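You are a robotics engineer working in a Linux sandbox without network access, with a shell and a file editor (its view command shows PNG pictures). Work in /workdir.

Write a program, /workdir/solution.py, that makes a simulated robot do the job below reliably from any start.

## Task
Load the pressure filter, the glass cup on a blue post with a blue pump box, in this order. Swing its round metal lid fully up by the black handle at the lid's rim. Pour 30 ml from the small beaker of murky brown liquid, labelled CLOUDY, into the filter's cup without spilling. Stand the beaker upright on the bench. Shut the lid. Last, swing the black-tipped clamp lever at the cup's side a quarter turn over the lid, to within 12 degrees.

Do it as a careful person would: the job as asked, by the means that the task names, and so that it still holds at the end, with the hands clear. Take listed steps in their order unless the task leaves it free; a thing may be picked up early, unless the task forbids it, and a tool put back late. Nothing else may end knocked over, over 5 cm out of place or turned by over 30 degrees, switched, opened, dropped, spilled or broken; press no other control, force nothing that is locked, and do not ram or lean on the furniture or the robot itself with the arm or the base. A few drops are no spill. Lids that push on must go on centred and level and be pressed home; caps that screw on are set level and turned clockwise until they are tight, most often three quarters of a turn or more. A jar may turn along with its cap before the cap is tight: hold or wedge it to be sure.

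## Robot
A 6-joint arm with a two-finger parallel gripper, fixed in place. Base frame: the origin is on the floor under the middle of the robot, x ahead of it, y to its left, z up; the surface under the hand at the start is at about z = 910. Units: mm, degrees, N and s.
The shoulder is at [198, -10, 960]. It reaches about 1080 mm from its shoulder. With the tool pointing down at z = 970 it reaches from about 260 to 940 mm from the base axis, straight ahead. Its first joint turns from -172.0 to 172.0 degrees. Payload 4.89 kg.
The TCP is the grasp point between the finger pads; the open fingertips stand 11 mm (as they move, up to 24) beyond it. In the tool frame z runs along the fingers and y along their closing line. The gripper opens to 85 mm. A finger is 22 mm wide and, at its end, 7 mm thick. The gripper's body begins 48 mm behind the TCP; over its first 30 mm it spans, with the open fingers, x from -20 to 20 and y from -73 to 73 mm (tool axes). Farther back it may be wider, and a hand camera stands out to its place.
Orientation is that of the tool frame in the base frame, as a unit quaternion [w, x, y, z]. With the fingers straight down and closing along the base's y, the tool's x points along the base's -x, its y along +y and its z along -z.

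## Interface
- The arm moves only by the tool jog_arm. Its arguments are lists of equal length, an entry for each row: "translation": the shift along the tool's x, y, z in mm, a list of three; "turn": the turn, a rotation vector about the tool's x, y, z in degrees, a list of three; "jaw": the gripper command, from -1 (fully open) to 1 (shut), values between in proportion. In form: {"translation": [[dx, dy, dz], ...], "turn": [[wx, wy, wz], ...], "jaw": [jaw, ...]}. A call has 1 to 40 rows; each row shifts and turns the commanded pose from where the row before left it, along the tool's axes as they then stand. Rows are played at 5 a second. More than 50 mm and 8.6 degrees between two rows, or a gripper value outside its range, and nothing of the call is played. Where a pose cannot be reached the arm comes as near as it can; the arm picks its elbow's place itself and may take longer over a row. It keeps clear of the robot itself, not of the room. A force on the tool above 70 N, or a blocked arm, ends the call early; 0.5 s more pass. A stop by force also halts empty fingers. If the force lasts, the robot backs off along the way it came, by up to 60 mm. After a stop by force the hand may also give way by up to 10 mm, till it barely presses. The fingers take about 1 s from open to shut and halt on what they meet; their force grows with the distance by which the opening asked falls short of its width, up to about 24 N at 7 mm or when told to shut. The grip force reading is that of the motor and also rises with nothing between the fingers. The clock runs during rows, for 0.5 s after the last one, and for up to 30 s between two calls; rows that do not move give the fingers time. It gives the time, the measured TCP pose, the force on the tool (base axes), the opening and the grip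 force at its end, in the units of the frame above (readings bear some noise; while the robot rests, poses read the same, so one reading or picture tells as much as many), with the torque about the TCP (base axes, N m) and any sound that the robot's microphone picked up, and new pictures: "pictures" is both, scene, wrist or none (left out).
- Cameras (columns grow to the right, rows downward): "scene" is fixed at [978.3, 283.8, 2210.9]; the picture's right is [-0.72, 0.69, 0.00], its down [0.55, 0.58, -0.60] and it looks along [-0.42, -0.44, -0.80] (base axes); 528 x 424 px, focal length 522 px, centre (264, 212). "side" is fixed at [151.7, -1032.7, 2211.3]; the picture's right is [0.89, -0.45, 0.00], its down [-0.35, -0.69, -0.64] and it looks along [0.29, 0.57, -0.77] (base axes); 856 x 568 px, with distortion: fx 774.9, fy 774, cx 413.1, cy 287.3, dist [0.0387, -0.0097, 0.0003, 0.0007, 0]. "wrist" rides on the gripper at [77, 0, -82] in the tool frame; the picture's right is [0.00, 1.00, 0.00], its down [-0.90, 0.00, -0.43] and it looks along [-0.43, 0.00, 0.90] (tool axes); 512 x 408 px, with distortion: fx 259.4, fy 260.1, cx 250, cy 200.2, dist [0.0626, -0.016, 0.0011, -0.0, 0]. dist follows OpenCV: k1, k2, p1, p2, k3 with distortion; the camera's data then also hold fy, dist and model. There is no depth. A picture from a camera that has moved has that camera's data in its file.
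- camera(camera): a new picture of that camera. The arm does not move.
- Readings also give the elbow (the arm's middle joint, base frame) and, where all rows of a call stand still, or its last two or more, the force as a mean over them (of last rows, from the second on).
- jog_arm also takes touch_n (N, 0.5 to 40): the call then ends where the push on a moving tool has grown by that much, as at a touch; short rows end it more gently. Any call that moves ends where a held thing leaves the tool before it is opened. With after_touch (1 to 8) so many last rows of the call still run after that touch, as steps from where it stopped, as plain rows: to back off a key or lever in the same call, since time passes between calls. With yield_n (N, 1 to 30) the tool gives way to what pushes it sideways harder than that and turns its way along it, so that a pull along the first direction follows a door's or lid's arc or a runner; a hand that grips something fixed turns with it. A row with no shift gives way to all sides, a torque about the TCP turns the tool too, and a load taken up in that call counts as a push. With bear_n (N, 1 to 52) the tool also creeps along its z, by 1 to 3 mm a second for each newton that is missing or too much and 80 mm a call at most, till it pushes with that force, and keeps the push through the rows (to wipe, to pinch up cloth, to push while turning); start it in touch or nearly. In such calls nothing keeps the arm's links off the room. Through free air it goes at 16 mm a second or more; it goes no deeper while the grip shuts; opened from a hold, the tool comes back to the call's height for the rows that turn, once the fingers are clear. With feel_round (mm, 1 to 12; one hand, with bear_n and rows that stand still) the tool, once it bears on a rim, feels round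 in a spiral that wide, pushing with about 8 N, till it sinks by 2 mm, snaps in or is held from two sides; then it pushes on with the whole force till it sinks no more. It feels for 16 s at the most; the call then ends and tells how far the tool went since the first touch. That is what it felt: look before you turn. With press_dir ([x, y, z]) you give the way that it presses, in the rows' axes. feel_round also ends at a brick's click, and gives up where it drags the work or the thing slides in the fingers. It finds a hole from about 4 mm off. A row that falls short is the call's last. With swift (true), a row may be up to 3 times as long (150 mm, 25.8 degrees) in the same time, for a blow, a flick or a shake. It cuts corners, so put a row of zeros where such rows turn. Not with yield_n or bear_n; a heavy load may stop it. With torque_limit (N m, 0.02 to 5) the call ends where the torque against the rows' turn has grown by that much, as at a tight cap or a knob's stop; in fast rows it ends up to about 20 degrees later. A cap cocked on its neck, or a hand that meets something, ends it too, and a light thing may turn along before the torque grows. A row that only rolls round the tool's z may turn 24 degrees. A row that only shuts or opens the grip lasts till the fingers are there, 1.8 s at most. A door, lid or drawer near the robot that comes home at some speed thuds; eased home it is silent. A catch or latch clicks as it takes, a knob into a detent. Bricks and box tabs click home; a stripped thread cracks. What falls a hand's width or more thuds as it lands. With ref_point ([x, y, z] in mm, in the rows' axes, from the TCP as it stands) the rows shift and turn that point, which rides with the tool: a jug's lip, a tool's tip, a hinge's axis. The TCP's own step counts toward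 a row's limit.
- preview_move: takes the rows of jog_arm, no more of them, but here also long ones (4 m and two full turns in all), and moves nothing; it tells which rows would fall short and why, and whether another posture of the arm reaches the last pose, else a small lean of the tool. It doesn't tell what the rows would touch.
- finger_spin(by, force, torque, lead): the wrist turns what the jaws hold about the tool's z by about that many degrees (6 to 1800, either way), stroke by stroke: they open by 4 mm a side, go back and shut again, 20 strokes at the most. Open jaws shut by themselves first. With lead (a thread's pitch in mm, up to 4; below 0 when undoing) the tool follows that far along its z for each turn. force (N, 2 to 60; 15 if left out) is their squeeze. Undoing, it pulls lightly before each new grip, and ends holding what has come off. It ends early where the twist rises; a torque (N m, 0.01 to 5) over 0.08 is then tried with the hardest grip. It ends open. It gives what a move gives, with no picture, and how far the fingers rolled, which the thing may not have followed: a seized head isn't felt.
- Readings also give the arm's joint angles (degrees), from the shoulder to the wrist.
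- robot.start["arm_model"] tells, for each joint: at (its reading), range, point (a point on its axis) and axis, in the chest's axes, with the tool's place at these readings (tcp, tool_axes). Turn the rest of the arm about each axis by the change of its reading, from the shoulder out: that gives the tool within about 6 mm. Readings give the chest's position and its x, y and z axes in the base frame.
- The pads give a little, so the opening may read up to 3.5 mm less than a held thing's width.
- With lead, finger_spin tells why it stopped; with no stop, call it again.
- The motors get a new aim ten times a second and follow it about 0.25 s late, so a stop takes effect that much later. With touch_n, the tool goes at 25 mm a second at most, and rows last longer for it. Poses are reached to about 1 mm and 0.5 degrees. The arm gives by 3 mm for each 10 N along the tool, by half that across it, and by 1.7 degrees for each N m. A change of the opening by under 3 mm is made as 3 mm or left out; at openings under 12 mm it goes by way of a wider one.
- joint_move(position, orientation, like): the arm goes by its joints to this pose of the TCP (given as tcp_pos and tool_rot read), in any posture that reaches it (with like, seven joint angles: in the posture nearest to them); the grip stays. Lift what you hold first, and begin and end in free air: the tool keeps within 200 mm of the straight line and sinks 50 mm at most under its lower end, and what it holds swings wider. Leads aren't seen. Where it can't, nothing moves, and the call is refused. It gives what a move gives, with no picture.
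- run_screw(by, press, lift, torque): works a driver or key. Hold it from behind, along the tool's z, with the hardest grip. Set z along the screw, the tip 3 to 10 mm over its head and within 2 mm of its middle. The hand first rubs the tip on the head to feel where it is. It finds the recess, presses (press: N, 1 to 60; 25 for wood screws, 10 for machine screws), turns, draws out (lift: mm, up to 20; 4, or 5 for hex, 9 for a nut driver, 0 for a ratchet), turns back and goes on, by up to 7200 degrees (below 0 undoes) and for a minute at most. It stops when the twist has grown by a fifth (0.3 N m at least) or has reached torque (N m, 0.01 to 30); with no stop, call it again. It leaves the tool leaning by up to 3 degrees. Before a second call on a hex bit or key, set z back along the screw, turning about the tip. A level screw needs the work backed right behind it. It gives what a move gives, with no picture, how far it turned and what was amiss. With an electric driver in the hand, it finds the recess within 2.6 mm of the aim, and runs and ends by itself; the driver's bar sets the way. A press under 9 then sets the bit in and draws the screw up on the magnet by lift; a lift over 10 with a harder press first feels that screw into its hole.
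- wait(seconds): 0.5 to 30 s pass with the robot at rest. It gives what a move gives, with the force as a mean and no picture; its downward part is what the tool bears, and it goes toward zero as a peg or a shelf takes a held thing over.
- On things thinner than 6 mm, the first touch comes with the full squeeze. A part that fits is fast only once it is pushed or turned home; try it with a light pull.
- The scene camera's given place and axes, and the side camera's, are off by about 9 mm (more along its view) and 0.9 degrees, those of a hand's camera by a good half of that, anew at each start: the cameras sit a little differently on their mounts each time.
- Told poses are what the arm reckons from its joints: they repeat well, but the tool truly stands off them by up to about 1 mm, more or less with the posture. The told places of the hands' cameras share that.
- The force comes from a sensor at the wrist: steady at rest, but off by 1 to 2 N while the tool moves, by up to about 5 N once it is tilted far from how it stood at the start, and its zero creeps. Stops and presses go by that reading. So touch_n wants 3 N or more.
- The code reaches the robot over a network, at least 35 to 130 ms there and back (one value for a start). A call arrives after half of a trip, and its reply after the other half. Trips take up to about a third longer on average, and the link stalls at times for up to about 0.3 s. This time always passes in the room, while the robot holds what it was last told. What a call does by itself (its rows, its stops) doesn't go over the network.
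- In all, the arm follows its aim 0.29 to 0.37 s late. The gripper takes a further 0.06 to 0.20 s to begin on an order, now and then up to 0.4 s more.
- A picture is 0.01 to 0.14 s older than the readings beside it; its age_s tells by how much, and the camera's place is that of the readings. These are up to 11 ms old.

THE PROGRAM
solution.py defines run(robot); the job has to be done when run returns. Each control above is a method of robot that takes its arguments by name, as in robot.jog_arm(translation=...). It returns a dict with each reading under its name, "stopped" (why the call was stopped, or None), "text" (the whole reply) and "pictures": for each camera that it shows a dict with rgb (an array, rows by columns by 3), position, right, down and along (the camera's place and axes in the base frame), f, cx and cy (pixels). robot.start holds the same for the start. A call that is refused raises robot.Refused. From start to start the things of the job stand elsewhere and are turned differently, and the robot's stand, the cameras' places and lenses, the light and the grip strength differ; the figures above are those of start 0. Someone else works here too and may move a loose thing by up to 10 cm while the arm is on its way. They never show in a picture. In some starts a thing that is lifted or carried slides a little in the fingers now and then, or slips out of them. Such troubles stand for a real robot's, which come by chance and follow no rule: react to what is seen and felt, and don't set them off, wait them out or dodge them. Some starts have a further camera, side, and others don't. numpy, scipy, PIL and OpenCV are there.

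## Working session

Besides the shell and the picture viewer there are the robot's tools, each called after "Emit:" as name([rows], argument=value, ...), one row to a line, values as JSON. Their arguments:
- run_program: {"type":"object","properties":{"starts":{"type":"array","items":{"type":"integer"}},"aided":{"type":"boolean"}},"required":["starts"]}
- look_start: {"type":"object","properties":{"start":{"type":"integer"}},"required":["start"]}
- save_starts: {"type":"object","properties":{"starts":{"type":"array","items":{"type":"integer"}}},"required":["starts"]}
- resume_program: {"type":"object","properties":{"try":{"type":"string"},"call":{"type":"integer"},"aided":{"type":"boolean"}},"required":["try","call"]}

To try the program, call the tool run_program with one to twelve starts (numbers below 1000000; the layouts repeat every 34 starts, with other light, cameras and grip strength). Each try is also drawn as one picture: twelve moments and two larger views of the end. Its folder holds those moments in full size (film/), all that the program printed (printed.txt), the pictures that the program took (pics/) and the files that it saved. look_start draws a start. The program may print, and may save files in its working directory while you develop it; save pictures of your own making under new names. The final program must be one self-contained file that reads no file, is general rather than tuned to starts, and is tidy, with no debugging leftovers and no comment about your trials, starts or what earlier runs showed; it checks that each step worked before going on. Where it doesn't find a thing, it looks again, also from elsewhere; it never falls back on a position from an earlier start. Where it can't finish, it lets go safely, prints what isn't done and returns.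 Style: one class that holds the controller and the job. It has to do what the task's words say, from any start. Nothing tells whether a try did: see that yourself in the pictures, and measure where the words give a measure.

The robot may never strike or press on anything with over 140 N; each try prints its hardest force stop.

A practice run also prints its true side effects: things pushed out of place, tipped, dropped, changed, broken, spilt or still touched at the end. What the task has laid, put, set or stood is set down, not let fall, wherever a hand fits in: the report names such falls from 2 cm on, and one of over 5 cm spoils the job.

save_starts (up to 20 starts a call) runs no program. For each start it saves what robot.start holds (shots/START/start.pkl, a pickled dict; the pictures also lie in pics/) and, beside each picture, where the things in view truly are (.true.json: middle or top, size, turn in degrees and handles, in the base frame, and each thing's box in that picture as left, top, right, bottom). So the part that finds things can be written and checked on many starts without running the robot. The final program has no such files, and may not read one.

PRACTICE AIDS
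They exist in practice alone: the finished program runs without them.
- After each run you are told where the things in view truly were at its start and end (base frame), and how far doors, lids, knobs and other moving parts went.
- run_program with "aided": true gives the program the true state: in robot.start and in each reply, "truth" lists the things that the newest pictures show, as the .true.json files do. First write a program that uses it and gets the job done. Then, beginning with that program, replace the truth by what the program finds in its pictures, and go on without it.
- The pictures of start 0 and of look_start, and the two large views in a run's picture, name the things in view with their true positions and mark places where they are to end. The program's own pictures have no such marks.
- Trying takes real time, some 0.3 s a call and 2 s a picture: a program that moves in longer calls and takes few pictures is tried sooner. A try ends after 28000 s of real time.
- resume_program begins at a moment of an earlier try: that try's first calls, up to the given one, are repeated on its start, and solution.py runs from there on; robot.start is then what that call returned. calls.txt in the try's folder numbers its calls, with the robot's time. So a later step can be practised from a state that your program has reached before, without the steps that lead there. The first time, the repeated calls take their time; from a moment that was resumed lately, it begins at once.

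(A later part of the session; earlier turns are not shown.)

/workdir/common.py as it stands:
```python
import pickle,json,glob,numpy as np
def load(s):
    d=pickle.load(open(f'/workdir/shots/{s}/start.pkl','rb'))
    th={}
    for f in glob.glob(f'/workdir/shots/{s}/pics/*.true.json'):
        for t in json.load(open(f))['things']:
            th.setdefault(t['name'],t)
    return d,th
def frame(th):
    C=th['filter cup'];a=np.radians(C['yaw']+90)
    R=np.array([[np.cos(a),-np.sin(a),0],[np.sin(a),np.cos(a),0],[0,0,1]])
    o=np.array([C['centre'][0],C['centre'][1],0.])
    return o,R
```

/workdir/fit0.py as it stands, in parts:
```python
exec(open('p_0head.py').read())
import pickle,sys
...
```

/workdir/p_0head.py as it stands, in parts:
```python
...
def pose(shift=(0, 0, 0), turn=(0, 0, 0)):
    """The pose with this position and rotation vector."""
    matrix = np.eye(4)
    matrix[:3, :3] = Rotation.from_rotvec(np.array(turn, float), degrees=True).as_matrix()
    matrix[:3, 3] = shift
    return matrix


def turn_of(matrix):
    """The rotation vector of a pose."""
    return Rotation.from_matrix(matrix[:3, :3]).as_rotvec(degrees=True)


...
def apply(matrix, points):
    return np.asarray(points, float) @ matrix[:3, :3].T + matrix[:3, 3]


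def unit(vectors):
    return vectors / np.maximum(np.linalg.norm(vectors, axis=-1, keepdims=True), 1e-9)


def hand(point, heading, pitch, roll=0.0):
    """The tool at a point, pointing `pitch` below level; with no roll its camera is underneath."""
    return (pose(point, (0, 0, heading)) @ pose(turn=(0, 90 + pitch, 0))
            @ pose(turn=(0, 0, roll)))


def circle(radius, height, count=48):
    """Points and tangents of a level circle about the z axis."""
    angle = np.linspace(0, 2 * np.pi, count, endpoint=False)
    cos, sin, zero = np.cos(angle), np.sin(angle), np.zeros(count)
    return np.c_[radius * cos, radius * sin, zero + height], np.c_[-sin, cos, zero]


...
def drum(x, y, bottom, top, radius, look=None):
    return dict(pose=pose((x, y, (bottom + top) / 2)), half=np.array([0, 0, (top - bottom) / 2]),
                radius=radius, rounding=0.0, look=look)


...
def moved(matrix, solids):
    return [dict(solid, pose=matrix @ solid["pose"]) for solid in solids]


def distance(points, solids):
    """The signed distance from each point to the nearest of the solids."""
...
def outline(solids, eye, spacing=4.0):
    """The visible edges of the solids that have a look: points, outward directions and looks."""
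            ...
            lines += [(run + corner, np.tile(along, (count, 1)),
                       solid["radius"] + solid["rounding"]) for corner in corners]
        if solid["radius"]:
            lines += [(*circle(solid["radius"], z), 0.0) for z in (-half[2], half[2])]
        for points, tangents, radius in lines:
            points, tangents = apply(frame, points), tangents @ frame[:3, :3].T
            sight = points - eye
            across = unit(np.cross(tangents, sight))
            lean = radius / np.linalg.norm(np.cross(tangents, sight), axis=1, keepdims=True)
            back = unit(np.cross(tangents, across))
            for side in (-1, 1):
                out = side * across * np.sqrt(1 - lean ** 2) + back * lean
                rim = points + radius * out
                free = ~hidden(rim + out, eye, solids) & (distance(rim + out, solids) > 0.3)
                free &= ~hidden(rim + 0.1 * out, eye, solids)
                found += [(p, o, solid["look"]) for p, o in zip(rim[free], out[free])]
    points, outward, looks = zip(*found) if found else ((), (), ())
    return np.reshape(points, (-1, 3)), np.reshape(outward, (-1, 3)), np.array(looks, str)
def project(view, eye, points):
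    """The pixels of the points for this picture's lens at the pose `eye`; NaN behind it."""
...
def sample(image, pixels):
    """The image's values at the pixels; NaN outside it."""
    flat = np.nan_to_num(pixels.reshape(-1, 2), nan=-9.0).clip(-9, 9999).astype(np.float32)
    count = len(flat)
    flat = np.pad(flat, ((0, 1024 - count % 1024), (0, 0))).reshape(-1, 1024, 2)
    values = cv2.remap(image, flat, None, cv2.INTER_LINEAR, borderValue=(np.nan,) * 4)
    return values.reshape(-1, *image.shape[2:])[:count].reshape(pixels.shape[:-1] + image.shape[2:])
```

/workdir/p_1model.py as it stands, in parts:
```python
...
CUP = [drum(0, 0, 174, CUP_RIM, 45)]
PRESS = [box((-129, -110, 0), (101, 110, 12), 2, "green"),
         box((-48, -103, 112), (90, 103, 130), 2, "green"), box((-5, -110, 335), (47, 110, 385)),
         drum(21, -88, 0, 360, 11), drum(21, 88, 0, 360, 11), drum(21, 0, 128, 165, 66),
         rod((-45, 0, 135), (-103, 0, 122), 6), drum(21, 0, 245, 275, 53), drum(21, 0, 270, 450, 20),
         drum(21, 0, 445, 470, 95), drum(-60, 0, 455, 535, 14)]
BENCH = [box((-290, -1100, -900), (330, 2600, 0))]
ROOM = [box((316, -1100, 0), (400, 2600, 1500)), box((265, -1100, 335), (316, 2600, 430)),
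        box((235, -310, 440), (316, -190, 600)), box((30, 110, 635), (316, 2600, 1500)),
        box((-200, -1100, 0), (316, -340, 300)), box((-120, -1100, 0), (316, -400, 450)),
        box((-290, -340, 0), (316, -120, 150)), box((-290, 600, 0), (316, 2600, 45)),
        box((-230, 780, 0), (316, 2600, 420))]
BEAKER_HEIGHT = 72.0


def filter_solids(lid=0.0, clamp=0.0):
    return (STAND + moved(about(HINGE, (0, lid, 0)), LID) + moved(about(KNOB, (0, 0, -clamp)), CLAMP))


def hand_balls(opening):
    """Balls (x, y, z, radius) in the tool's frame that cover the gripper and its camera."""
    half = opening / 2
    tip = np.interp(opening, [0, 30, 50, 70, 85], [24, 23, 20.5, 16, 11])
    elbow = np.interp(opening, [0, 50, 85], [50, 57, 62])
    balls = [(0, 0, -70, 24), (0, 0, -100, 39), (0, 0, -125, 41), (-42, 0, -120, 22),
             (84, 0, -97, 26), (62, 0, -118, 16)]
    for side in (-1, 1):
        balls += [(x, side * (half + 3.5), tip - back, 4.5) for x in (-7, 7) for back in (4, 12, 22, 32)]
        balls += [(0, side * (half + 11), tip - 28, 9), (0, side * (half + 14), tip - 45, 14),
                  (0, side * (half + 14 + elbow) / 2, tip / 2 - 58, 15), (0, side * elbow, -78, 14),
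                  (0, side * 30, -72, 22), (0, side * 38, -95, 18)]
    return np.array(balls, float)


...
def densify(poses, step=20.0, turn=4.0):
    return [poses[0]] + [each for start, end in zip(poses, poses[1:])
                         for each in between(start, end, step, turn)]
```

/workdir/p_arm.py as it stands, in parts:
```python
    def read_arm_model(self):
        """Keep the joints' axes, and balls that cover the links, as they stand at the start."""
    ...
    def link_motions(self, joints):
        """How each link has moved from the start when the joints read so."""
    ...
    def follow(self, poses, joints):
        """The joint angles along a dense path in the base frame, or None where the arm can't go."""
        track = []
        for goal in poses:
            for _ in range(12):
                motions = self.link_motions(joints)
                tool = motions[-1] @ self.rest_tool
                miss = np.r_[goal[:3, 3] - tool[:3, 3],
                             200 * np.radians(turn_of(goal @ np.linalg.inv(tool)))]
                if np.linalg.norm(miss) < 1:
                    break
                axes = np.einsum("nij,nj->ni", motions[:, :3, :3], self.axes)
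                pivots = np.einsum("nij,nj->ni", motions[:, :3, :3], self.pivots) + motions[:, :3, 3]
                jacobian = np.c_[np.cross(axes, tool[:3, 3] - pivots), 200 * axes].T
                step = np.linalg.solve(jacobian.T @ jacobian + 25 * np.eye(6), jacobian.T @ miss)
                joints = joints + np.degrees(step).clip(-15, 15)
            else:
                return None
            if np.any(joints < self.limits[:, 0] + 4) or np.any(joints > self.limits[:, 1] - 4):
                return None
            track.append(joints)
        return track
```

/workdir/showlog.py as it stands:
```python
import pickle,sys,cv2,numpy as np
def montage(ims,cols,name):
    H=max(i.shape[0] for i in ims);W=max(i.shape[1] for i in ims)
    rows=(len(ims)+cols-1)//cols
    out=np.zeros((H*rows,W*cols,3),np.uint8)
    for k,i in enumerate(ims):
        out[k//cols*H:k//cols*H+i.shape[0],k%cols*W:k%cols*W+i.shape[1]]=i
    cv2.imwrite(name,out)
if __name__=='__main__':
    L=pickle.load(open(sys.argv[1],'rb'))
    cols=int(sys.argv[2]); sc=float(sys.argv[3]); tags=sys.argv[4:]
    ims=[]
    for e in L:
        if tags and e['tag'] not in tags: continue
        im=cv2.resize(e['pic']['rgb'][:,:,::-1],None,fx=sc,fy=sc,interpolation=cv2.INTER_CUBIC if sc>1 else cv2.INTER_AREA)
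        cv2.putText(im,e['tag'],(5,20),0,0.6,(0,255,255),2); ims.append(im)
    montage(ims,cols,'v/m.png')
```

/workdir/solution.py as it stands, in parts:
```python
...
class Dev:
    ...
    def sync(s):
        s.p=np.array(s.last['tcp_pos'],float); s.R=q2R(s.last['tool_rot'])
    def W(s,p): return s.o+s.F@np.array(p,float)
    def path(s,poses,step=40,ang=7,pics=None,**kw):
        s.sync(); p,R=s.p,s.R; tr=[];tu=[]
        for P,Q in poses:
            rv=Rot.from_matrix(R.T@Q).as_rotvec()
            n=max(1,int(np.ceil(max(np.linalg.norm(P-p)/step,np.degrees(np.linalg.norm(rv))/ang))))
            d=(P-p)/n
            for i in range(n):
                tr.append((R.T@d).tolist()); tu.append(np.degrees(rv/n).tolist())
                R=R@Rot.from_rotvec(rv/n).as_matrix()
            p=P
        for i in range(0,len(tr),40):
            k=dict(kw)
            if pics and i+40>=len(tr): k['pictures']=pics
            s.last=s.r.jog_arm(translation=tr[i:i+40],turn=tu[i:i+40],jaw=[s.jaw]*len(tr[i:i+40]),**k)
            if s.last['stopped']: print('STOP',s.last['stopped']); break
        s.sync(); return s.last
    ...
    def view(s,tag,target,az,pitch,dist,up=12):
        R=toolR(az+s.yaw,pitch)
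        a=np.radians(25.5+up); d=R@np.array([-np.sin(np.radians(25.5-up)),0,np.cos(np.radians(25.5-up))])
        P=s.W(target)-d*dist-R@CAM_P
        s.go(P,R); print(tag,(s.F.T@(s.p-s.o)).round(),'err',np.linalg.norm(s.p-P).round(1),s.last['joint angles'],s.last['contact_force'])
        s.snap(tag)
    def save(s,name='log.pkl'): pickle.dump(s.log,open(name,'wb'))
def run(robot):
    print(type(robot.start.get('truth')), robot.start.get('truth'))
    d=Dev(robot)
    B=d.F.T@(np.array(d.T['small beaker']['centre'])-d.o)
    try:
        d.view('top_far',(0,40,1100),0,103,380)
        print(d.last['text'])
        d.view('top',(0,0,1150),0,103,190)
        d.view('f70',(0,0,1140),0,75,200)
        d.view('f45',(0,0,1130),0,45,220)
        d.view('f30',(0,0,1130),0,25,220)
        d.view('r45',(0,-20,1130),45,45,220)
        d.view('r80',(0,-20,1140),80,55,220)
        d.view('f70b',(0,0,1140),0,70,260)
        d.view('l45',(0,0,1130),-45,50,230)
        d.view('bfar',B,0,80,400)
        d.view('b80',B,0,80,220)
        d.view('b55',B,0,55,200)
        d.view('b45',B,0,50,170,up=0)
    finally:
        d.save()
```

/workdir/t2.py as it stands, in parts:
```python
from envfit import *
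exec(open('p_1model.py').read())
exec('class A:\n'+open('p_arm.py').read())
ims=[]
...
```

View /workdir/v/m.png

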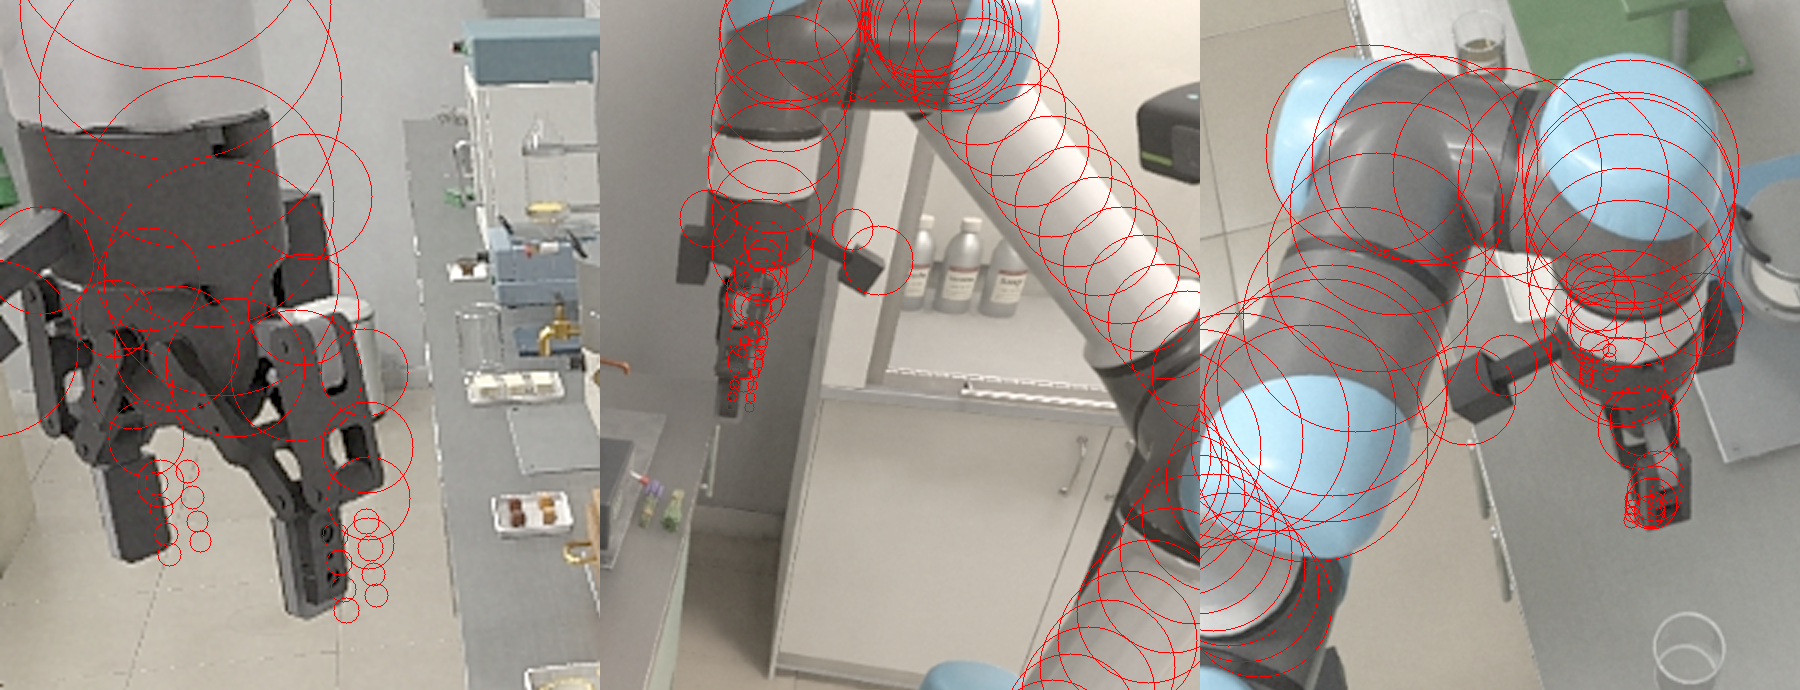

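```bash
cd /workdir; python3 - <<'E'
s=open('p_1model.py').read()
s=s.replace("(-42, 0, -120, 22),\n             (84, 0, -97, 26), (62, 0, -118, 16)]","(-50, 0, -85, 21),\n             (-50, 0, -110, 21), (84, 0, -97, 26), (58, 0, -112, 16)]")
open('p_1model.py','w').write(s)
s=open('p_0head.py').read()
s=s.replace("""            lean = radius / np.linalg.norm(np.cross(tangents, sight), axis=1, keepdims=True)
""","""            reach = np.linalg.norm(np.cross(tangents, sight), axis=1, keepdims=True)
            lean = radius / np.maximum(reach, radius + 1)
""")
s+='''

def ray_to_level(view, eye, pixel, height):
    """Where the line of sight through a pixel meets a level plane; None if it points upward."""
    ideal = cv2.undistortPoints(((pixel - view["centre"]) / view["focal"]).reshape(1, 1, 2),
                                np.eye(3), view["dist"]).ravel()
    ray = eye[:3, :3] @ np.r_[ideal, 1]
    return eye[:3, 3] + ray * (height - eye[2, 3]) / ray[2] if ray[2] < -0.1 else None


def make_view(picture):
    """A picture with its lens, its camera's pose and a map of how well each pixel has each look."""
    eye = pose(picture["position"])
    eye[:3, :3] = Rotation.from_matrix(
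        np.array([picture["right"], picture["down"], picture["along"]]).T).as_matrix()
    rgb = cv2.GaussianBlur(picture["rgb"].astype(np.float32), (0, 0), 0.7)
    log = np.log(rgb + 10)
    tint = log - log.mean(2, keepdims=True)
    lit = (rgb.min(2) > 50) & (rgb.max(2) < 245)
    plain = tint[lit] if lit.sum() > 500 else tint.reshape(-1, 3)
    cast = np.median(plain, 0)
    for _ in range(3):
        off = np.linalg.norm(plain - cast, axis=1)
        cast = np.median(plain[off <= np.quantile(off, 0.5)], 0)
    red, green, blue = np.moveaxis(tint - cast, 2, 0)
    grey = rgb.mean(2)
    level = np.median(grey[lit]) if lit.any() else 100.0
    ridge = grey - cv2.morphologyEx(grey, cv2.MORPH_OPEN, np.ones((5, 5)))
    maps = dict(blue=np.minimum((blue - red - 0.2) / 0.2, (blue - green) / 0.06),
                green=(np.minimum(green - red, green - blue) - 0.1) / 0.12,
                dark=(0.6 - grey / level) / 0.2, line=ridge / 25,
                brown=np.minimum((red - blue - 0.08) / 0.2, (red - green + 0.06) / 0.06))
    return dict(rgb=rgb, log=log - cast.astype(np.float32), eye=eye,
                maps={look: values.clip(0, 1).astype(np.float32) for look, values in maps.items()},
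                focal=np.array([picture["f"], picture.get("fy") or picture["f"]], float),
                centre=np.array([picture["cx"], picture["cy"]]) - 0.5,
                dist=np.zeros(5) if picture.get("dist") is None else np.array(picture["dist"], float))


def snap_to_edges(view, eye, points, outward, looks, reach):
    """Search across each edge for its look: which were found, their pixels and their normals."""
    pixels = project(view, eye, points)
    normals = unit(project(view, eye, points + 0.2 * outward) - pixels)
    offsets = np.arange(-reach - 2.5, reach + 2.51, 0.5)
    profile = sample(view["rgb"], pixels[:, None] + normals[:, None] * offsets[:, None])
    rise, offsets = profile[:, 7:-3] - profile[:, 3:-7], offsets[5:-5]
    grey = profile.mean(2)
    responses = dict(dark=rise.mean(2), pale=-rise.mean(2), blue=rise[..., 0] - rise[..., 2],
                     green=(rise[..., 0] + rise[..., 2]) / 2 - rise[..., 1] + 0.2 * rise.mean(2),
                     line=grey[:, 5:-5] - 0.25 * (grey[:, :-10] + grey[:, 10:])
                     - 0.5 * np.maximum(grey[:, :-10], grey[:, 10:]))
    response = np.select([looks[:, None] == look for look in responses], list(responses.values()),
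                         np.abs(rise).mean(2))
    seen = np.isfinite(response).all(1)
    response = np.nan_to_num(response)
    best = np.argmax(response * np.exp(-0.5 * (offsets / reach) ** 2), 1).clip(1, len(offsets) - 2)
    before, peak, after = (response[np.arange(len(best)), best + k] for k in (-1, 0, 1))
    shift = offsets[best] + 0.25 * ((after - before) / np.maximum(2 * peak - before - after, 1e-3)).clip(-2, 2)
    return seen, seen & (peak > 6), pixels + normals * shift[:, None], normals
'''
open('p_0head.py','w').write(s)
E
cat > p_2class.py <<'E'


class Trouble(Exception):
    """A step could not be done."""


class FilterLoader:
    """The controller and the job."""

    def __init__(self, robot):
        self.robot = robot
        self.frame = pose((0, 0, BENCH_HEIGHT))
        self.mount = np.zeros(6)
        self.opening = 85.0
        self.fixed = []
        self.lid = self.clamp = 0.0
        self.beaker = None
        self.held = None
        self.note(robot.start)
        self.read_arm_model()

    # Readings and motion

    def note(self, reply):
        self.reply = reply
        w, x, y, z = reply["tool_rot"]
        self.tool_in_base = pose(reply["tcp_pos"], Rotation.from_quat([x, y, z, w]).as_rotvec(degrees=True))
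        return reply

    @property
    def tool(self):
        return np.linalg.inv(self.frame) @ self.tool_in_base

    @property
    def joints(self):
        return np.array(self.reply["joint angles"])[self.used]

    @property
    def force(self):
        return self.frame[:3, :3].T @ self.reply["contact_force"]

    def play(self, poses, **options):
        """Run through the poses, a row to each; False if the arm was stopped or fell short."""
        for first in range(0, len(poses), 40):
            chunk = [self.tool] + list(poses[first:first + 40])
            steps = [np.linalg.inv(a) @ b for a, b in zip(chunk, chunk[1:])]
            self.note(self.robot.jog_arm(
                translation=[step[:3, 3].tolist() for step in steps],
                turn=[turn_of(step).tolist() for step in steps],
                jaw=[1 - 2 * self.opening / 85] * len(steps), **options))
            miss = np.linalg.inv(self.tool) @ chunk[-1]
            if (self.reply["stopped"] or np.linalg.norm(miss[:3, 3]) > 15
                    or np.linalg.norm(turn_of(miss)) > 5):
                return False
        return True

    def glide(self, corners, step=40.0, turn=6.5, **options):
        """Go straight from corner to corner, starting and stopping softly on each leg."""
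        poses, start = [], self.tool
        for end in corners:
            swing, shift = turn_of(np.linalg.inv(start) @ end), end[:3, 3] - start[:3, 3]
            count = int(max(np.linalg.norm(shift) / step, np.linalg.norm(swing) / turn)) + 3
            speeds = np.minimum(np.minimum(np.arange(count), np.arange(count)[::-1]) + 0.6, 2.1)
            poses += [pose(shift * part) @ start @ pose(turn=swing * part)
                      for part in np.cumsum(speeds) / speeds.sum()]
            start = end
        return self.play(poses, **options)

    def set_jaws(self, opening):
        """Drive the fingers to an opening and tell the one that they reach."""
        self.opening = opening
        self.play([self.tool] * 4)
        return self.reply["width"]

    # The arm's shape, and ways that keep it clear

#ARM
    def obstacles(self):
        standing = [] if self.beaker is None or self.held is not None else [
            drum(*self.beaker[:2], 0, BEAKER_HEIGHT, 29)]
        return self.fixed + filter_solids(self.lid, self.clamp) + CUP + standing

    def hand_clearance(self, poses, solids, opening=None, held=None):
        """For each tool pose, the gap between the hand, with what it holds, and the solids."""
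        balls = hand_balls(self.opening if opening is None else opening)
        if held is not None:
            balls = np.r_[balls, np.c_[apply(held, BEAKER_BALLS[:, :3]), BEAKER_BALLS[:, 3]]]
        poses = np.array(poses)
        centres = np.einsum("nij,bj->nbi", poses[:, :3, :3], balls[:, :3]) + poses[:, None, :3, 3]
        return (distance(centres, solids) - balls[:, 3]).min(1)

    def arm_track(self, poses, joints, margin=15.0):
        """The joints at the end of a path that the arm can follow with its links clear, or None."""
        track = self.follow([self.frame @ each for each in densify(poses, 35, 8)], joints)
        if track is None:
            return None
        motions = np.linalg.inv(self.frame) @ np.array([self.link_motions(each) for each in track])
        solids = self.obstacles() if self.fixed else []
        for joint, points, radius in self.link_balls:
            centres = (np.einsum("nij,bj->nbi", motions[:, joint, :3, :3], points)
                       + motions[:, joint, None, :3, 3])
            if distance(centres, solids).min() < radius + margin:
                return None
        return track[-1]

    def route(self, start, goal, joints, held=None):
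        """The corners of a clear way between two poses and the joints at its end, or None."""
        solids = self.obstacles()
        gaps = self.hand_clearance([start, goal], solids, held=held)
        ways = [[start, goal]]
        for height in (180, 280, 360, 430):
            for front in (None, -130, -220, -300):
                vias = [end.copy() for end in (start, goal)]
                for via in vias:
                    via[2, 3] = max(via[2, 3], height)
                    via[0, 3] = via[0, 3] if front is None else min(via[0, 3], front)
                ways += [[start, vias[0], vias[1], goal], [start, vias[0], goal], [start, vias[1], goal]]
                lifts = [pose((0, 0, via[2, 3] - end[2, 3])) @ end for via, end in zip(vias, (start, goal))]
                ways += [[start, lifts[0], vias[0], vias[1], goal], [start, vias[0], vias[1], lifts[1], goal]]
        ways = [[way[0]] + [b for a, b in zip(way, way[1:]) if not np.allclose(a, b)] for way in ways]
        ways.sort(key=lambda way: sum(40 + np.linalg.norm(b[:3, 3] - a[:3, 3]) for a, b in zip(way, way[1:])))
        for way in ways:
            poses = np.array(densify(way))
            wanted = np.full(len(poses), 30.0)
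            for end, gap in zip((start, goal), gaps):
                away = np.linalg.norm(poses[:, :3, 3] - end[:3, 3], axis=1)
                wanted = np.minimum(wanted, 0.8 * gap - 1 + 0.15 * away)
            if np.all(self.hand_clearance(poses, solids, held=held) >= wanted):
                end_joints = self.arm_track(way, joints)
                if end_joints is not None:
                    return way[1:], end_joints
        return None

    def travel(self, goal):
        """Go to a pose by a clear way; False, with nothing moved, if there is none."""
        if self.hand_clearance([goal], self.obstacles(), held=self.held)[0] < 3:
            return False
        found = self.route(self.tool, goal, self.joints, self.held)
        if found is None:
            return False
        pace = {} if self.held is None else dict(step=28.0, turn=6.0)
        if not self.glide(found[0], **pace):
            raise Trouble(f"the arm did not get through on its way ({self.reply['stopped']})")
        return True

    # Seeing

    def picture(self):
        """A new view of the hand's camera."""
        view = make_view(self.robot.camera(camera="wrist")["pictures"]["wrist"])
        return dict(view, tool=self.tool_in_base, opening=self.reply["width"])

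    def eye(self, view, mount=None):
        """The camera's pose in the filter's frame; the hand's camera is set right by its mount."""
        mount = self.mount if mount is None else mount
        told = np.linalg.inv(self.frame) @ view["eye"]
        return told @ pose(mount[:3], mount[3:]) if "tool" in view else told

    def behind_hand(self, view, points):
        """Which of the points the gripper hides in this view."""
        if "tool" not in view:
            return np.zeros(points.shape[:-1], bool)
        eye = self.eye(view)
        if "cover" not in view:
            balls = hand_balls(view["opening"])
            balls = balls[balls[:, 2] > -72]
            centres = apply(np.linalg.inv(self.frame) @ view["tool"], balls[:, :3])
            sizes = view["focal"][0] * balls[:, 3] / np.linalg.norm(centres - eye[:3, 3], axis=1)
            view["cover"] = np.zeros(view["rgb"].shape[:2], np.float32)
            for pixel, size in zip(project(view, eye, centres), sizes):
                cv2.circle(view["cover"], [int(k) for k in pixel], int(size + 9), 1.0, -1)
        return ~(sample(view["cover"], project(view, eye, points)) < 0.5)

    @staticmethod
    def viewpoint(target, heading, pitch, reach):
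        """The tool's pose from which its camera has the target in the picture's free upper half."""
        return hand(target, heading, pitch) @ pose(-CAMERA - reach * np.array([-0.26, 0, 0.966]))

    def look_at(self, target, choices):
        """A view from the first (heading, pitch, reach) that the arm can take, or None."""
        for choice in choices:
            goal = self.viewpoint(target, *choice)
            if self.hand_clearance([goal], self.obstacles())[0] > 20 and self.travel(goal):
                return self.picture()
        return None

    def fit(self, views, edges, place, spread, reaches, calibrate=False):
        """Fit a model's edges to views.

        `edges(eye)` gives them in the model's frame and `place(values)` the model's pose, with the
        values expected to lie within `spread` of zero.  Returns that pose and the share of the
        edges in sight that it explains.  With `calibrate` the camera's mount is fitted as well.
        """
        count = len(spread)
        spread = np.r_[spread, MOUNT_SPREAD if calibrate else []]
        values = np.r_[np.zeros(count), self.mount if calibrate else []]

        def eyes(values):
            back = np.linalg.inv(place(values[:count]))
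            return [back @ self.eye(view, values[count:] if calibrate else None) for view in views]

        def misses(values):
            return np.concatenate([
                ((project(view, eye, points) - pixels) * normals).sum(1)
                for view, eye, (points, pixels, normals) in zip(views, eyes(values), matches)])

        for reach in reaches:
            matches, in_sight = [], 0
            for view, eye in zip(views, eyes(values)):
                points, outward, looks = edges(eye[:3, 3])
                seen, found, pixels, normals = snap_to_edges(view, eye, points, outward, looks, reach)
                free = ~self.behind_hand(view, apply(place(values[:count]), points))
                matches.append((points[found & free], pixels[found & free], normals[found & free]))
                in_sight += np.sum(seen & free)
            if sum(len(match[0]) for match in matches) < 8:
                return place(values[:count]), 0.0
            for _ in range(4):
                miss = misses(values)
                slopes = np.array([(misses(values + step) - miss) / 0.01
                                   for step in 0.01 * np.eye(len(values))]).T
                weights = 0.3 / (1 + (miss / max(0.25 * reach, 0.7)) ** 2)
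                values = values - np.linalg.solve(
                    slopes.T @ (slopes * weights[:, None]) + np.diag(spread ** -2.0),
                    slopes.T @ (weights * miss) + values / spread ** 2)
        if calibrate:
            self.mount = values[count:]
        return place(values[:count]), np.sum(np.abs(misses(values)) < 1.2) / in_sight

    def match_colours(self, views, solids, place, shifts):
        """For each shift of a model at a place, how well its coloured outlines show in the views."""
        scores = np.zeros(len(shifts))
        for view in views:
            eye = self.eye(view)
            points, outward, looks = outline(solids, apply(np.linalg.inv(place), eye[:3, 3]), 8)
            for look in set(looks) & set(view["maps"]):
                rim, out = points[looks == look], outward[looks == look]
                width = 3.5 if look == "dark" else 7.0
                inner, outer = (apply(place, rim + k * width * out) + shifts[:, None] for k in (-1, 1))
                contrast = (sample(view["maps"][look], project(view, eye, inner))
                            - sample(view["maps"][look], project(view, eye, outer)))
                scores += np.nan_to_num(contrast * ~self.behind_hand(view, outer)).mean(1)
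        return scores / len(views)

    def patches(self, view, look, height, least_area):
        """The places, at a height, and areas of the patches of one colour that aren't the arm."""
        eye, mask = self.eye(view), (view["maps"][look] > 0.5).astype(np.uint8)
        motions = np.linalg.inv(self.frame) @ self.link_motions(view.get("joints", self.joints))
        for joint, points, radius in self.link_balls:
            centres = apply(motions[joint], points)
            for pixel, reach in zip(project(view, eye, centres), np.linalg.norm(centres - eye[:3, 3], axis=1)):
                if np.isfinite(pixel).all() and reach > 300:
                    cv2.circle(mask, [int(k) for k in pixel], int(view["focal"][0] * (radius + 35) / reach), 0, -1)
        _, _, stats, middles = cv2.connectedComponentsWithStats(mask)
        found = []
        for pixels, middle in zip(stats[1:, cv2.CC_STAT_AREA], middles[1:]):
            spot = ray_to_level(view, eye, middle, height) if pixels > 30 else None
            if spot is not None:
                area = pixels * (np.linalg.norm(spot - eye[:3, 3]) / view["focal"][0]) ** 2
                if area > least_area and 300 < np.linalg.norm(apply(self.frame, spot)[:2]) < 1250:
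                    found.append((spot, area))
        return sorted(found, key=lambda patch: -patch[1])

    def match_model(self, views, solids, anchor, spot, headings, span):
        """The best pose and score of a model whose anchor point lies near a spot."""
        steps = np.arange(-span, span + 1, 5.0)
        shifts = np.array([(x, y, 0) for x in steps for y in steps])
        best = (None, -1.0)
        for heading in headings:
            place = pose((*spot[:2], 0), (0, 0, heading)) @ pose((-anchor[0], -anchor[1], 0))
            scores = self.match_colours(views, solids, place, shifts)
            if scores.max() > best[1]:
                best = (pose(shifts[scores.argmax()]) @ place, scores.max())
        return best

    # Finding the apparatus

    def survey(self, bearing):
        """Look out from high up and close to the robot, in the base frame's direction `bearing`."""
        here = self.tool[:3, 3]
        bearings = np.linspace(np.degrees(np.arctan2(here[1], here[0])), bearing, 4)
        radii = np.linspace(np.hypot(*here[:2]), 400, 4)
        corners = [pose(turn=(0, 0, b)) @ hand((r, 0, 500), 0, 72) for b, r in zip(bearings, radii)]
        swung = abs(bearings[-1] - bearings[0]) > 50
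        if not self.glide(corners[1:] if swung else corners[-1:]):
            raise Trouble("the arm could not take its lookout")
        return self.picture()

    def find_filter(self):
        """Set the frame on the filter and calibrate the hand's camera on it."""
        self.start_views = [make_view(picture) for name, picture in self.robot.start["pictures"].items()]
        for view in self.start_views:
            view["joints"] = self.joints
        hints = [patch for view in self.start_views for patch in self.patches(view, "blue", 70, 5000)]
        hints.sort(key=lambda hint: -sum(np.linalg.norm(hint[0] - other[0]) < 120 for other in hints))
        bearings = [np.degrees(np.arctan2(spot[1], spot[0])) for spot, _ in hints[:1]]
        solids = filter_solids()
        for bearing in bearings + [0, 40, -40, 80, -80]:
            view = self.survey(bearing - 8)
            for spot, _ in self.patches(view, "blue", 80, 4000)[:3]:
                place, score = self.match_model([view], solids, (24, 110), spot, range(0, 360, 10), 40)
                if score < 0.5:
                    continue
                place, share = self.fit([view], lambda eye: outline(solids, eye),
                                        lambda v: place @ pose((v[0], v[1], 0), (0, 0, v[2])),
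                                        [15, 15, 8], (8, 5, 3))
                if share > 0.4:
                    self.frame = self.frame @ place
                    self.fixed = BENCH + ROOM
                    self.views = [view]
                    self.find_press()
                    return self.calibrate()
        raise Trouble("the pressure filter was not found")

    def find_press(self):
        """Add the green press, the tall neighbour on the bench, to what the arm keeps clear of."""
        self.press = None
        views = self.views + self.start_views
        spots = [spot for view in views for spot, _ in self.patches(view, "green", 30, 6000)[:2]]
        tried, best = [], 0.25
        for spot in spots:
            if all(np.linalg.norm(spot - other) > 70 for other in tried):
                tried.append(spot)
                place, score = self.match_model(views, PRESS, (-30, 0), spot, [0], 90)
                if score > best:
                    self.press, best = place, score
        self.fixed = BENCH + ROOM + ([] if self.press is None else moved(self.press, PRESS))

    def calibrate(self):
        """Fit the filter's frame and the camera's mount to close views from several sides."""
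        solids = filter_solids()
        for heading, pitch, reach in ((0, 68, 250), (-40, 50, 230), (0, 35, 225), (45, 50, 220)):
            view = self.look_at((0, 0, 225), [(heading * k, pitch - d, reach) for k in (1, 0.6) for d in (0, 10, -10)])
            if view is not None:
                self.views.append(view)
                place, share = self.fit(self.views, lambda eye: outline(solids, eye),
                                        lambda v: pose(v[:3], (0, 0, v[3])), [10, 10, 3, 4],
                                        (12, 7, 4, 2.5), calibrate=True)
                self.frame = self.frame @ place
        if len(self.views) < 4 or share < 0.5:
            raise Trouble("the pressure filter could not be measured")
E
cat >> p_1model.py <<'E'
E
python3 - <<'E'
s=open('/workdir/p_1model.py').read()
s=s.replace("BEAKER_HEIGHT = 72.0\n","""BEAKER_HEIGHT = 72.0
BEAKER_BALLS = np.array([(*point, 8.0) for height in (8, 36, 64) for point in circle(19.5, height, 10)[0]])
BENCH_HEIGHT = 910.0
CAMERA = np.array([77.0, 0, -82])
MOUNT_SPREAD = [5, 5, 5, 0.6, 0.6, 0.6]
""")
open('/workdir/p_1model.py','w').write(s)
E
cat > p_dev.py <<'E'


import pickle as _pk, time as _tm
class Dev(FilterLoader):
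    def __init__(self, robot):
        self.log = []; self.tag = ''; self.T = {}
        super().__init__(robot)
        self.keep_truth(robot.start)
    def keep_truth(self, r):
        for t in r.get('truth') or []: self.T[t['name']] = t
    def picture(self):
        r = self.robot.camera(camera='wrist'); self.keep_truth(r)
        import inspect
        names = [f.function for f in inspect.stack()[1:4]]
        self.log.append(dict(tag=f"{len(self.log)}_{self.tag or (names[1] if names[0]=='look_at' else names[0])}", pic=r['pictures']['wrist'], last={k: v for k, v in self.reply.items() if k != 'pictures'},
                             truth=r.get('truth'), frame=self.frame.copy(), mount=self.mount.copy(), beaker=self.beaker, held=self.held))
        return dict(make_view(r['pictures']['wrist']), tool=self.tool_in_base, opening=self.reply['width'])
    def fit(self, views, *a, **k):
        p, s = super().fit(views, *a, **k)
        if VERB: print('  fit', len(views), p[:3, 3].round(1), turn_of(p).round(1), round(s, 2))
        return p, s
    def state(self, tag):
        print(tag, 't', self.reply['time_s'], self.tool[:3, 3].round(1), 'F', self.force.round(1), 'T', self.reply['torque'], 'w', self.reply['width'], self.reply['grasp_force'], self.reply['stopped'] or '', [l for l in self.reply['text'].split('\n') if 'sound' in l or 'reach' in l or 'hear' in l])
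    def save(self): _pk.dump(self.log, open('log.pkl', 'wb'))
VERB = True
E
cat > build.py <<'E'
import sys,os
def build(extra=None):
    s=open('p_0head.py').read()+open('p_1model.py').read()+open('p_2class.py').read().replace('#ARM\n',open('p_arm.py').read()+'\n')
    for f in('p_3beaker.py','p_4job.py'):
        if os.path.exists(f): s+=open(f).read()
    if extra: s+=open('p_dev.py').read()+'\n'+open(extra).read()
    else: s+='\n\ndef run(robot):\n    FilterLoader(robot).run()\n'
    return s
if __name__=='__main__':
    open('solution.py','w').write(build(sys.argv[1] if len(sys.argv)>1 else None))
E
cat > x1.py <<'E'
def run(robot):
    d=Dev(robot)
    try:
        t=_tm.time();d.find_filter()
        print('frame',d.frame[:3,3].round(1),turn_of(d.frame).round(2),'mount',d.mount.round(2),'press',d.press[:3,3] if d.press is not None else None,_tm.time()-t)
        B=apply(np.linalg.inv(d.frame),d.T['small beaker']['centre']);d.beaker=np.r_[B[:2],0]
        d.tag='survey'
        for y in (300,):
            for p in (75,65):
                if d.travel(hand((-190,y,390),0,p)): d.picture(); break
        d.tag='near'
        print(d.look_at(B,[(h,p,230) for p in (70,60,80) for h in (0,20,-20,40)]) is not None)
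        print(d.look_at(B,[(h,p,190) for p in (50,60,70) for h in (20,40,0,-20)]) is not None)
    finally: d.save()
E
python3 build.py x1.py; cat > fake.py <<'E'
import pickle,numpy as np,time,sys
from common import load,frame
import build
G={};exec(build.build(),G);globals().update({k:v for k,v in G.items() if not k.startswith('__')})
def loader(s):
    d,th=load(s);r=type('r',(),{'start':d})();L=FilterLoader(r);o,R=frame(th);F=np.eye(4);F[:3,:3]=R;F[:3,3]=o+[0,0,910]
    return L,th,F
E
cat > t3.py <<'E'
from fake import *
for s in range(34):
    L,th,F=loader(s)
    L.start_views=[make_view(p) for p in L.robot.start['pictures'].values()]
    hints=[p for v in L.start_views for p in L.patches(v,'blue',70,5000)]
    hints.sort(key=lambda hint: -sum(np.linalg.norm(hint[0] - other[0]) < 120 for other in hints))
    o=[apply(np.linalg.inv(F)@L.frame,h[0])[:2].round().tolist() for h in hints]
    L.frame=F;L.views=[];t=time.time();L.find_press()
    print(s,o,None if L.press is None else L.press[:2,3].round(),round(time.time()-t,1))
E
python3 t3.py
```

```text
0 [[42.0, 120.0], [31.0, 88.0], [86.0, 47.0]] None 1.1
1 [[41.0, 105.0], [-10.0, 115.0]] [  6. 472.] 0.8
2 [[76.0, 56.0], [18.0, 116.0], [39.0, 110.0], [-1214.0, -605.0]] [  0. 464.] 1.0
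3 [[27.0, 95.0]] None 0.8
4 [[-7.0, 116.0], [17.0, 104.0], [37.0, 91.0]] [ -7. 446.] 0.8
5 [[19.0, 59.0], [18.0, 120.0], [34.0, 91.0]] [ -4. 459.] 0.7
6 [[24.0, 119.0], [-22.0, 87.0], [105.0, 41.0], [34.0, 106.0]] [  5. 465.] 1.2
7 [[39.0, 82.0], [-15.0, 116.0], [66.0, 47.0]] None 0.9
8 [[56.0, 68.0], [35.0, 116.0], [68.0, 62.0]] [  7. 457.] 0.7
9 [[40.0, 102.0], [-26.0, 102.0], [36.0, 88.0]] [  6. 461.] 1.2
10 [[5.0, 101.0], [29.0, 115.0], [35.0, 83.0]] [ 18. 458.] 1.0
11 [[46.0, 103.0], [36.0, 114.0], [84.0, 77.0]] [  9. 468.] 1.0
12 [[56.0, 46.0], [38.0, 109.0], [18.0, 103.0]] None 0.9
13 [[13.0, 81.0], [41.0, 116.0], [-4.0, 110.0]] [ 10. 475.] 0.7
14 [[35.0, 99.0], [59.0, 92.0], [-15.0, 169.0]] [ 10. 458.] 1.0
15 [[78.0, 49.0], [39.0, 121.0], [33.0, 58.0]] [ -4. 471.] 0.3
16 [[19.0, 95.0], [-1303.0, -907.0], [15.0, 133.0]] [  3. 470.] 0.7
17 [[21.0, 102.0], [10.0, 113.0], [83.0, 81.0]] [  8. 459.] 0.7
18 [[88.0, 85.0], [14.0, 123.0], [-6.0, 116.0]] [-13. 463.] 0.9
19 [[69.0, 104.0], [-418.0, -134.0], [6.0, 122.0]] [ 17. 462.] 0.7
20 [[47.0, 90.0], [19.0, 125.0], [-18.0, 136.0]] [ -9. 457.] 0.9
21 [[24.0, 119.0], [26.0, 101.0], [76.0, 34.0]] [ -8. 455.] 0.9
22 [[10.0, 122.0], [2.0, 117.0], [79.0, 52.0]] [  5. 458.] 0.2
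23 [[71.0, 42.0], [21.0, 90.0], [35.0, 106.0]] [-17. 466.] 0.7
24 [[95.0, 15.0], [-22.0, 71.0], [32.0, 119.0], [-1670.0, -847.0], [20.0, 34.0], [56.0, 137.0]] None 0.7
25 [[11.0, 83.0], [18.0, 109.0], [22.0, 96.0]] [ -2. 444.] 1.0
26 [[37.0, 65.0], [24.0, 112.0], [7.0, 100.0]] None 1.2
27 [[66.0, 72.0], [22.0, 109.0], [23.0, 106.0]] None 0.7
28 [[20.0, 86.0], [-3.0, 115.0], [77.0, 47.0]] None 0.7
29 [[30.0, 106.0], [-22.0, 91.0], [-23.0, 127.0]] [ -8. 465.] 0.7
30 [[65.0, 87.0], [15.0, 110.0], [73.0, 81.0]] None 0.7
31 [[7.0, 110.0], [30.0, 113.0], [79.0, 42.0]] [  5. 459.] 0.7
32 [[-25.0, 83.0], [40.0, 101.0], [36.0, 109.0]] None 0.9
33 [[53.0, 93.0], [24.0, 111.0], [-0.0, 103.0]] [ -2. 463.] 0.5
```

```bash
cd /workdir; python3 - <<'E'
s=open('p_2class.py').read()
s=s.replace("""                    self.fixed = BENCH + ROOM
                    self.views = [view]
                    self.find_press()
                    return self.calibrate()""","""                    self.fixed = BENCH + ROOM + UNSEEN
                    self.views = [view]
                    return self.calibrate()""")
s=s.replace("""        self.start_views = [make_view(picture) for name, picture in self.robot.start["pictures"].items()]
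        for view in self.start_views:
            view["joints"] = self.joints
        hints = [patch for view in self.start_views for patch in self.patches(view, "blue", 70, 5000)]
""","""        hints = [patch for picture in self.robot.start["pictures"].values()
                 for patch in self.patches(make_view(picture), "blue", 70, 5000)]
""").replace('view.get("joints", self.joints)','self.joints')
a=s.index("    def find_press");b=s.index("    def calibrate")
s=s[:a]+'''    def find_press(self):
        """Measure the green press, the filter's tall neighbour; till then its side is kept free."""
        for y in (300, 420, 180):
            view = self.look_over(y)
            for spot, _ in [] if view is None else self.patches(view, "green", 20, 5000)[:2]:
                place, score = self.match_model([view], PRESS, (-30, 0), spot, [0], 100)
                if score < 0.2:
                    continue
                place, share = self.fit([view], lambda eye: outline(PRESS, eye),
                                        lambda v: place @ pose((v[0], v[1], 0)), [10, 10], (6, 3))
                if share > 0.35:
                    self.fixed = BENCH + ROOM + moved(place, PRESS)
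                    return view
        raise Trouble("the bench beside the filter could not be made out")

    def look_over(self, y):
        """A view down on a stretch of the bench from above its front edge, or None."""
        for x, height, pitch in ((-215, 380, 80), (-260, 360, 72), (-320, 340, 65)):
            if self.travel(hand((x, y, height), 0, pitch)):
                return self.picture()
        return None

'''+s[b:]
open('p_2class.py','w').write(s)
s=open('p_1model.py').read()
s=s.replace("BEAKER_HEIGHT = 72.0\n","UNSEEN = [box((-140, 320, 0), (316, 2600, 560))]\nBEAKER_HEIGHT = 72.0\n")
open('p_1model.py','w').write(s)
E
cat > x1.py <<'E'
def run(robot):
    d=Dev(robot)
    try:
        t=_tm.time();d.find_filter();d.find_press()
        print('frame',d.frame[:3,3].round(1),turn_of(d.frame).round(2),'mount',d.mount.round(2),_tm.time()-t)
        B=apply(np.linalg.inv(d.frame),d.T['small beaker']['centre']);d.beaker=np.r_[B[:2],0]
        d.tag='near'
        print(d.look_at(B,[(h,p,230) for p in (70,60,80) for h in (0,20,-20,40)]) is not None)
        print(d.look_at(B,[(h,p,190) for p in (50,60,70) for h in (20,40,0,-20)]) is not None)
    finally: d.save()
E
python3 build.py x1.py
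```

```text
(no output)
```

Emit:
run_program(starts=[4,16], aided=true)

```text
start 4: the program ran to its end; ended at 36 s after 12 calls; force stops 0; side effects: none; picture: runs/004_start4/film.png
truly, at the start (base frame, mm): lid of the pressure filter middle [619.0, -170.0, 1147.0], turned to -0.0 degrees (shut 0.0, open 100.0); small beaker middle [748.0, 155.0, 946.0], turned 149.0 degrees; filter cup middle [620.0, -170.0, 1109.0], turned -90.0 degrees; lid clamp of the pressure filter middle [616.0, -233.0, 1164.0], turned to 0.0 degrees (shut 0.0, open 90.0); filter pad middle [620.0, -170.0, 1084.0], turned 90.0 degrees
truly, at the end (base frame, mm): lid of the pressure filter middle [619.0, -170.0, 1147.0], turned to -0.0 degrees (shut 0.0, open 100.0); small beaker middle [748.0, 155.0, 946.0], turned 149.0 degrees; filter cup middle [620.0, -170.0, 1109.0], turned -90.0 degrees; extraction bench worktop top [638.0, 575.0, 910.0], turned -90.0 degrees; lid clamp of the pressure filter middle [616.0, -233.0, 1164.0], turned to 0.0 degrees (shut 0.0, open 90.0); handwheel of the peel press middle [625.0, 290.0, 1376.0], turned to 0.0 degrees (shut 0.0, open 1080.0); platen of the peel press middle [640.0, 290.0, 1192.0], slid to 0.0 (shut 0.0, open 100.0); filter pad middle [442.0, 71.0, 916.0], turned 90.0 degrees; pump switch of the pressure filter middle [551.0, -45.0, 971.0], turned to -0.0 degrees (shut 0.0, open 50.0); filter pad tray middle [442.0, 30.0, 914.0], turned 90.0 degrees; filter pad middle [620.0, -170.0, 1084.0], turned 90.0 degrees
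truly, parts that move: lid of the pressure filter turns from 0 (shut) to 100 (open) degrees: -0 at the start, -0 to -0 on the way, -0 at the end; lid clamp of the pressure filter turns from 0 (shut) to 90 (open) degrees: 0 at the start, 0 to 0 on the way, 0 at the end; handwheel of the peel press turns from 0 (shut) to 1080 (open) degrees: 0 at the start, 0 to 0 on the way, 0 at the end; pump switch of the pressure filter turns from 0 (shut) to 50 (open) degrees: -0 at the start, -0 to -0 on the way, -0 at the end; power dial of the extraction isolator turns from 0 (shut) to 90 (open) degrees: 90 at the start, 90 to 90 on the way, 90 at the end; platen of the peel press slides from 0 (shut) to 100 (open) mm: 0 at the start, 0 to 0 on the way, 0 at the end; head of the copper still turns from 0 (shut) to 92 (open) degrees: -0 at the start, -0 to -0 on the way, -0 at the end
  fit 1 [ 613.6 -178.4    0. ] [0.  0.  0.6] 0.5
  fit 2 [ 6.4  4.2 -2.4] [ 0.   0.  -0.5] 0.74
  fit 3 [-1.8  3.  -2. ] [ 0.   0.  -0.1] 0.74
  fit 4 [0.6 1.7 3.8] [0.  0.  0.1] 0.73
  fit 5 [0.3 0.2 0.3] [0.  0.  0.1] 0.71
  fit 1 [ -1.4 462.5   0. ] [0. 0. 0.] 0.36
frame [ 619.  -169.2  909.7] [0.  0.  0.1] mount [ 6.75  5.76 -8.28  0.33  0.31  0.31] 96.83831739425659
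False
False

start 16: the program ran to its end; ended at 44 s after 16 calls; force stops 0; side effects: none; picture: runs/004_start16/film.png
truly, at the start (base frame, mm): lid of the pressure filter middle [671.0, -205.0, 1147.0], turned to -0.0 degrees (shut 0.0, open 100.0); small beaker middle [835.0, 257.0, 946.0], turned -51.0 degrees; filter cup middle [672.0, -205.0, 1109.0], turned -135.0 degrees; extraction bench worktop top [1211.0, 309.0, 910.0], turned -135.0 degrees; lid clamp of the pressure filter middle [624.0, -247.0, 1164.0], turned to 0.0 degrees (shut 0.0, open 90.0)
truly, at the end (base frame, mm): lid of the pressure filter middle [671.0, -205.0, 1147.0], turned to -0.0 degrees (shut 0.0, open 100.0); small beaker middle [835.0, 257.0, 946.0], turned -51.0 degrees; filter cup middle [672.0, -205.0, 1109.0], turned -135.0 degrees; extraction bench worktop top [1211.0, 309.0, 910.0], turned -135.0 degrees; lid clamp of the pressure filter middle [624.0, -247.0, 1164.0], turned to 0.0 degrees (shut 0.0, open 90.0); filter pad middle [666.0, 141.0, 916.0], turned 45.0 degrees; filter pad tray middle [637.0, 112.0, 914.0], turned 45.0 degrees; lemon peel middle [1039.0, 363.0, 926.0], turned 45.0 degrees; lemon peel middle [1017.0, 425.0, 926.0], turned 139.0 degrees; peel dish middle [1040.0, 403.0, 920.0], turned 45.0 degrees; platen of the peel press middle [1011.0, 106.0, 1192.0], slid to 0.0 (shut 0.0, open 100.0); lemon peel middle [1081.0, 406.0, 926.0], turned 92.0 degrees; pump switch of the pressure filter middle [711.0, -68.0, 971.0], turned to -0.0 degrees (shut 0.0, open 50.0); handwheel of the peel press middle [1000.0, 117.0, 1376.0], turned to 0.0 degrees (shut 0.0, open 1080.0)
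truly, parts that move: lid of the pressure filter turns from 0 (shut) to 100 (open) degrees: -0 at the start, -0 to -0 on the way, -0 at the end; lid clamp of the pressure filter turns from 0 (shut) to 90 (open) degrees: 0 at the start, 0 to 0 on the way, 0 at the end; head of the copper still turns from 0 (shut) to 92 (open) degrees: -0 at the start, -0 to -0 on the way, -0 at the end; pump switch of the pressure filter turns from 0 (shut) to 50 (open) degrees: -0 at the start, -0 to -0 on the way, -0 at the end; platen of the peel press slides from 0 (shut) to 100 (open) mm: 0 at the start, 0 to 0 on the way, 0 at the end; handwheel of the peel press turns from 0 (shut) to 1080 (open) degrees: 0 at the start, 0 to 0 on the way, 0 at the end
  fit 1 [ 684.8 -201.7    0. ] [  0.    0.  -43.6] 0.62
  fit 2 [ -7.1 -10.2   0.6] [ 0.   0.  -1.5] 0.73
  fit 3 [-0.5 -0.9  0.1] [ 0.  0. -0.] 0.72
  fit 4 [-0.   0.1  0.2] [0. 0. 0.] 0.71
  fit 5 [ 0.1 -0.1  0.1] [0.  0.  0.1] 0.71
  fit 1 [ -2.4 455.5   0. ] [0. 0. 0.] 0.49
frame [ 671.6 -204.6  911.1] [  0.     0.   -45.02] mount [-1.49 -0.99  0.54  0.71 -0.52 -0.24] 104.79297757148743
True
True
```

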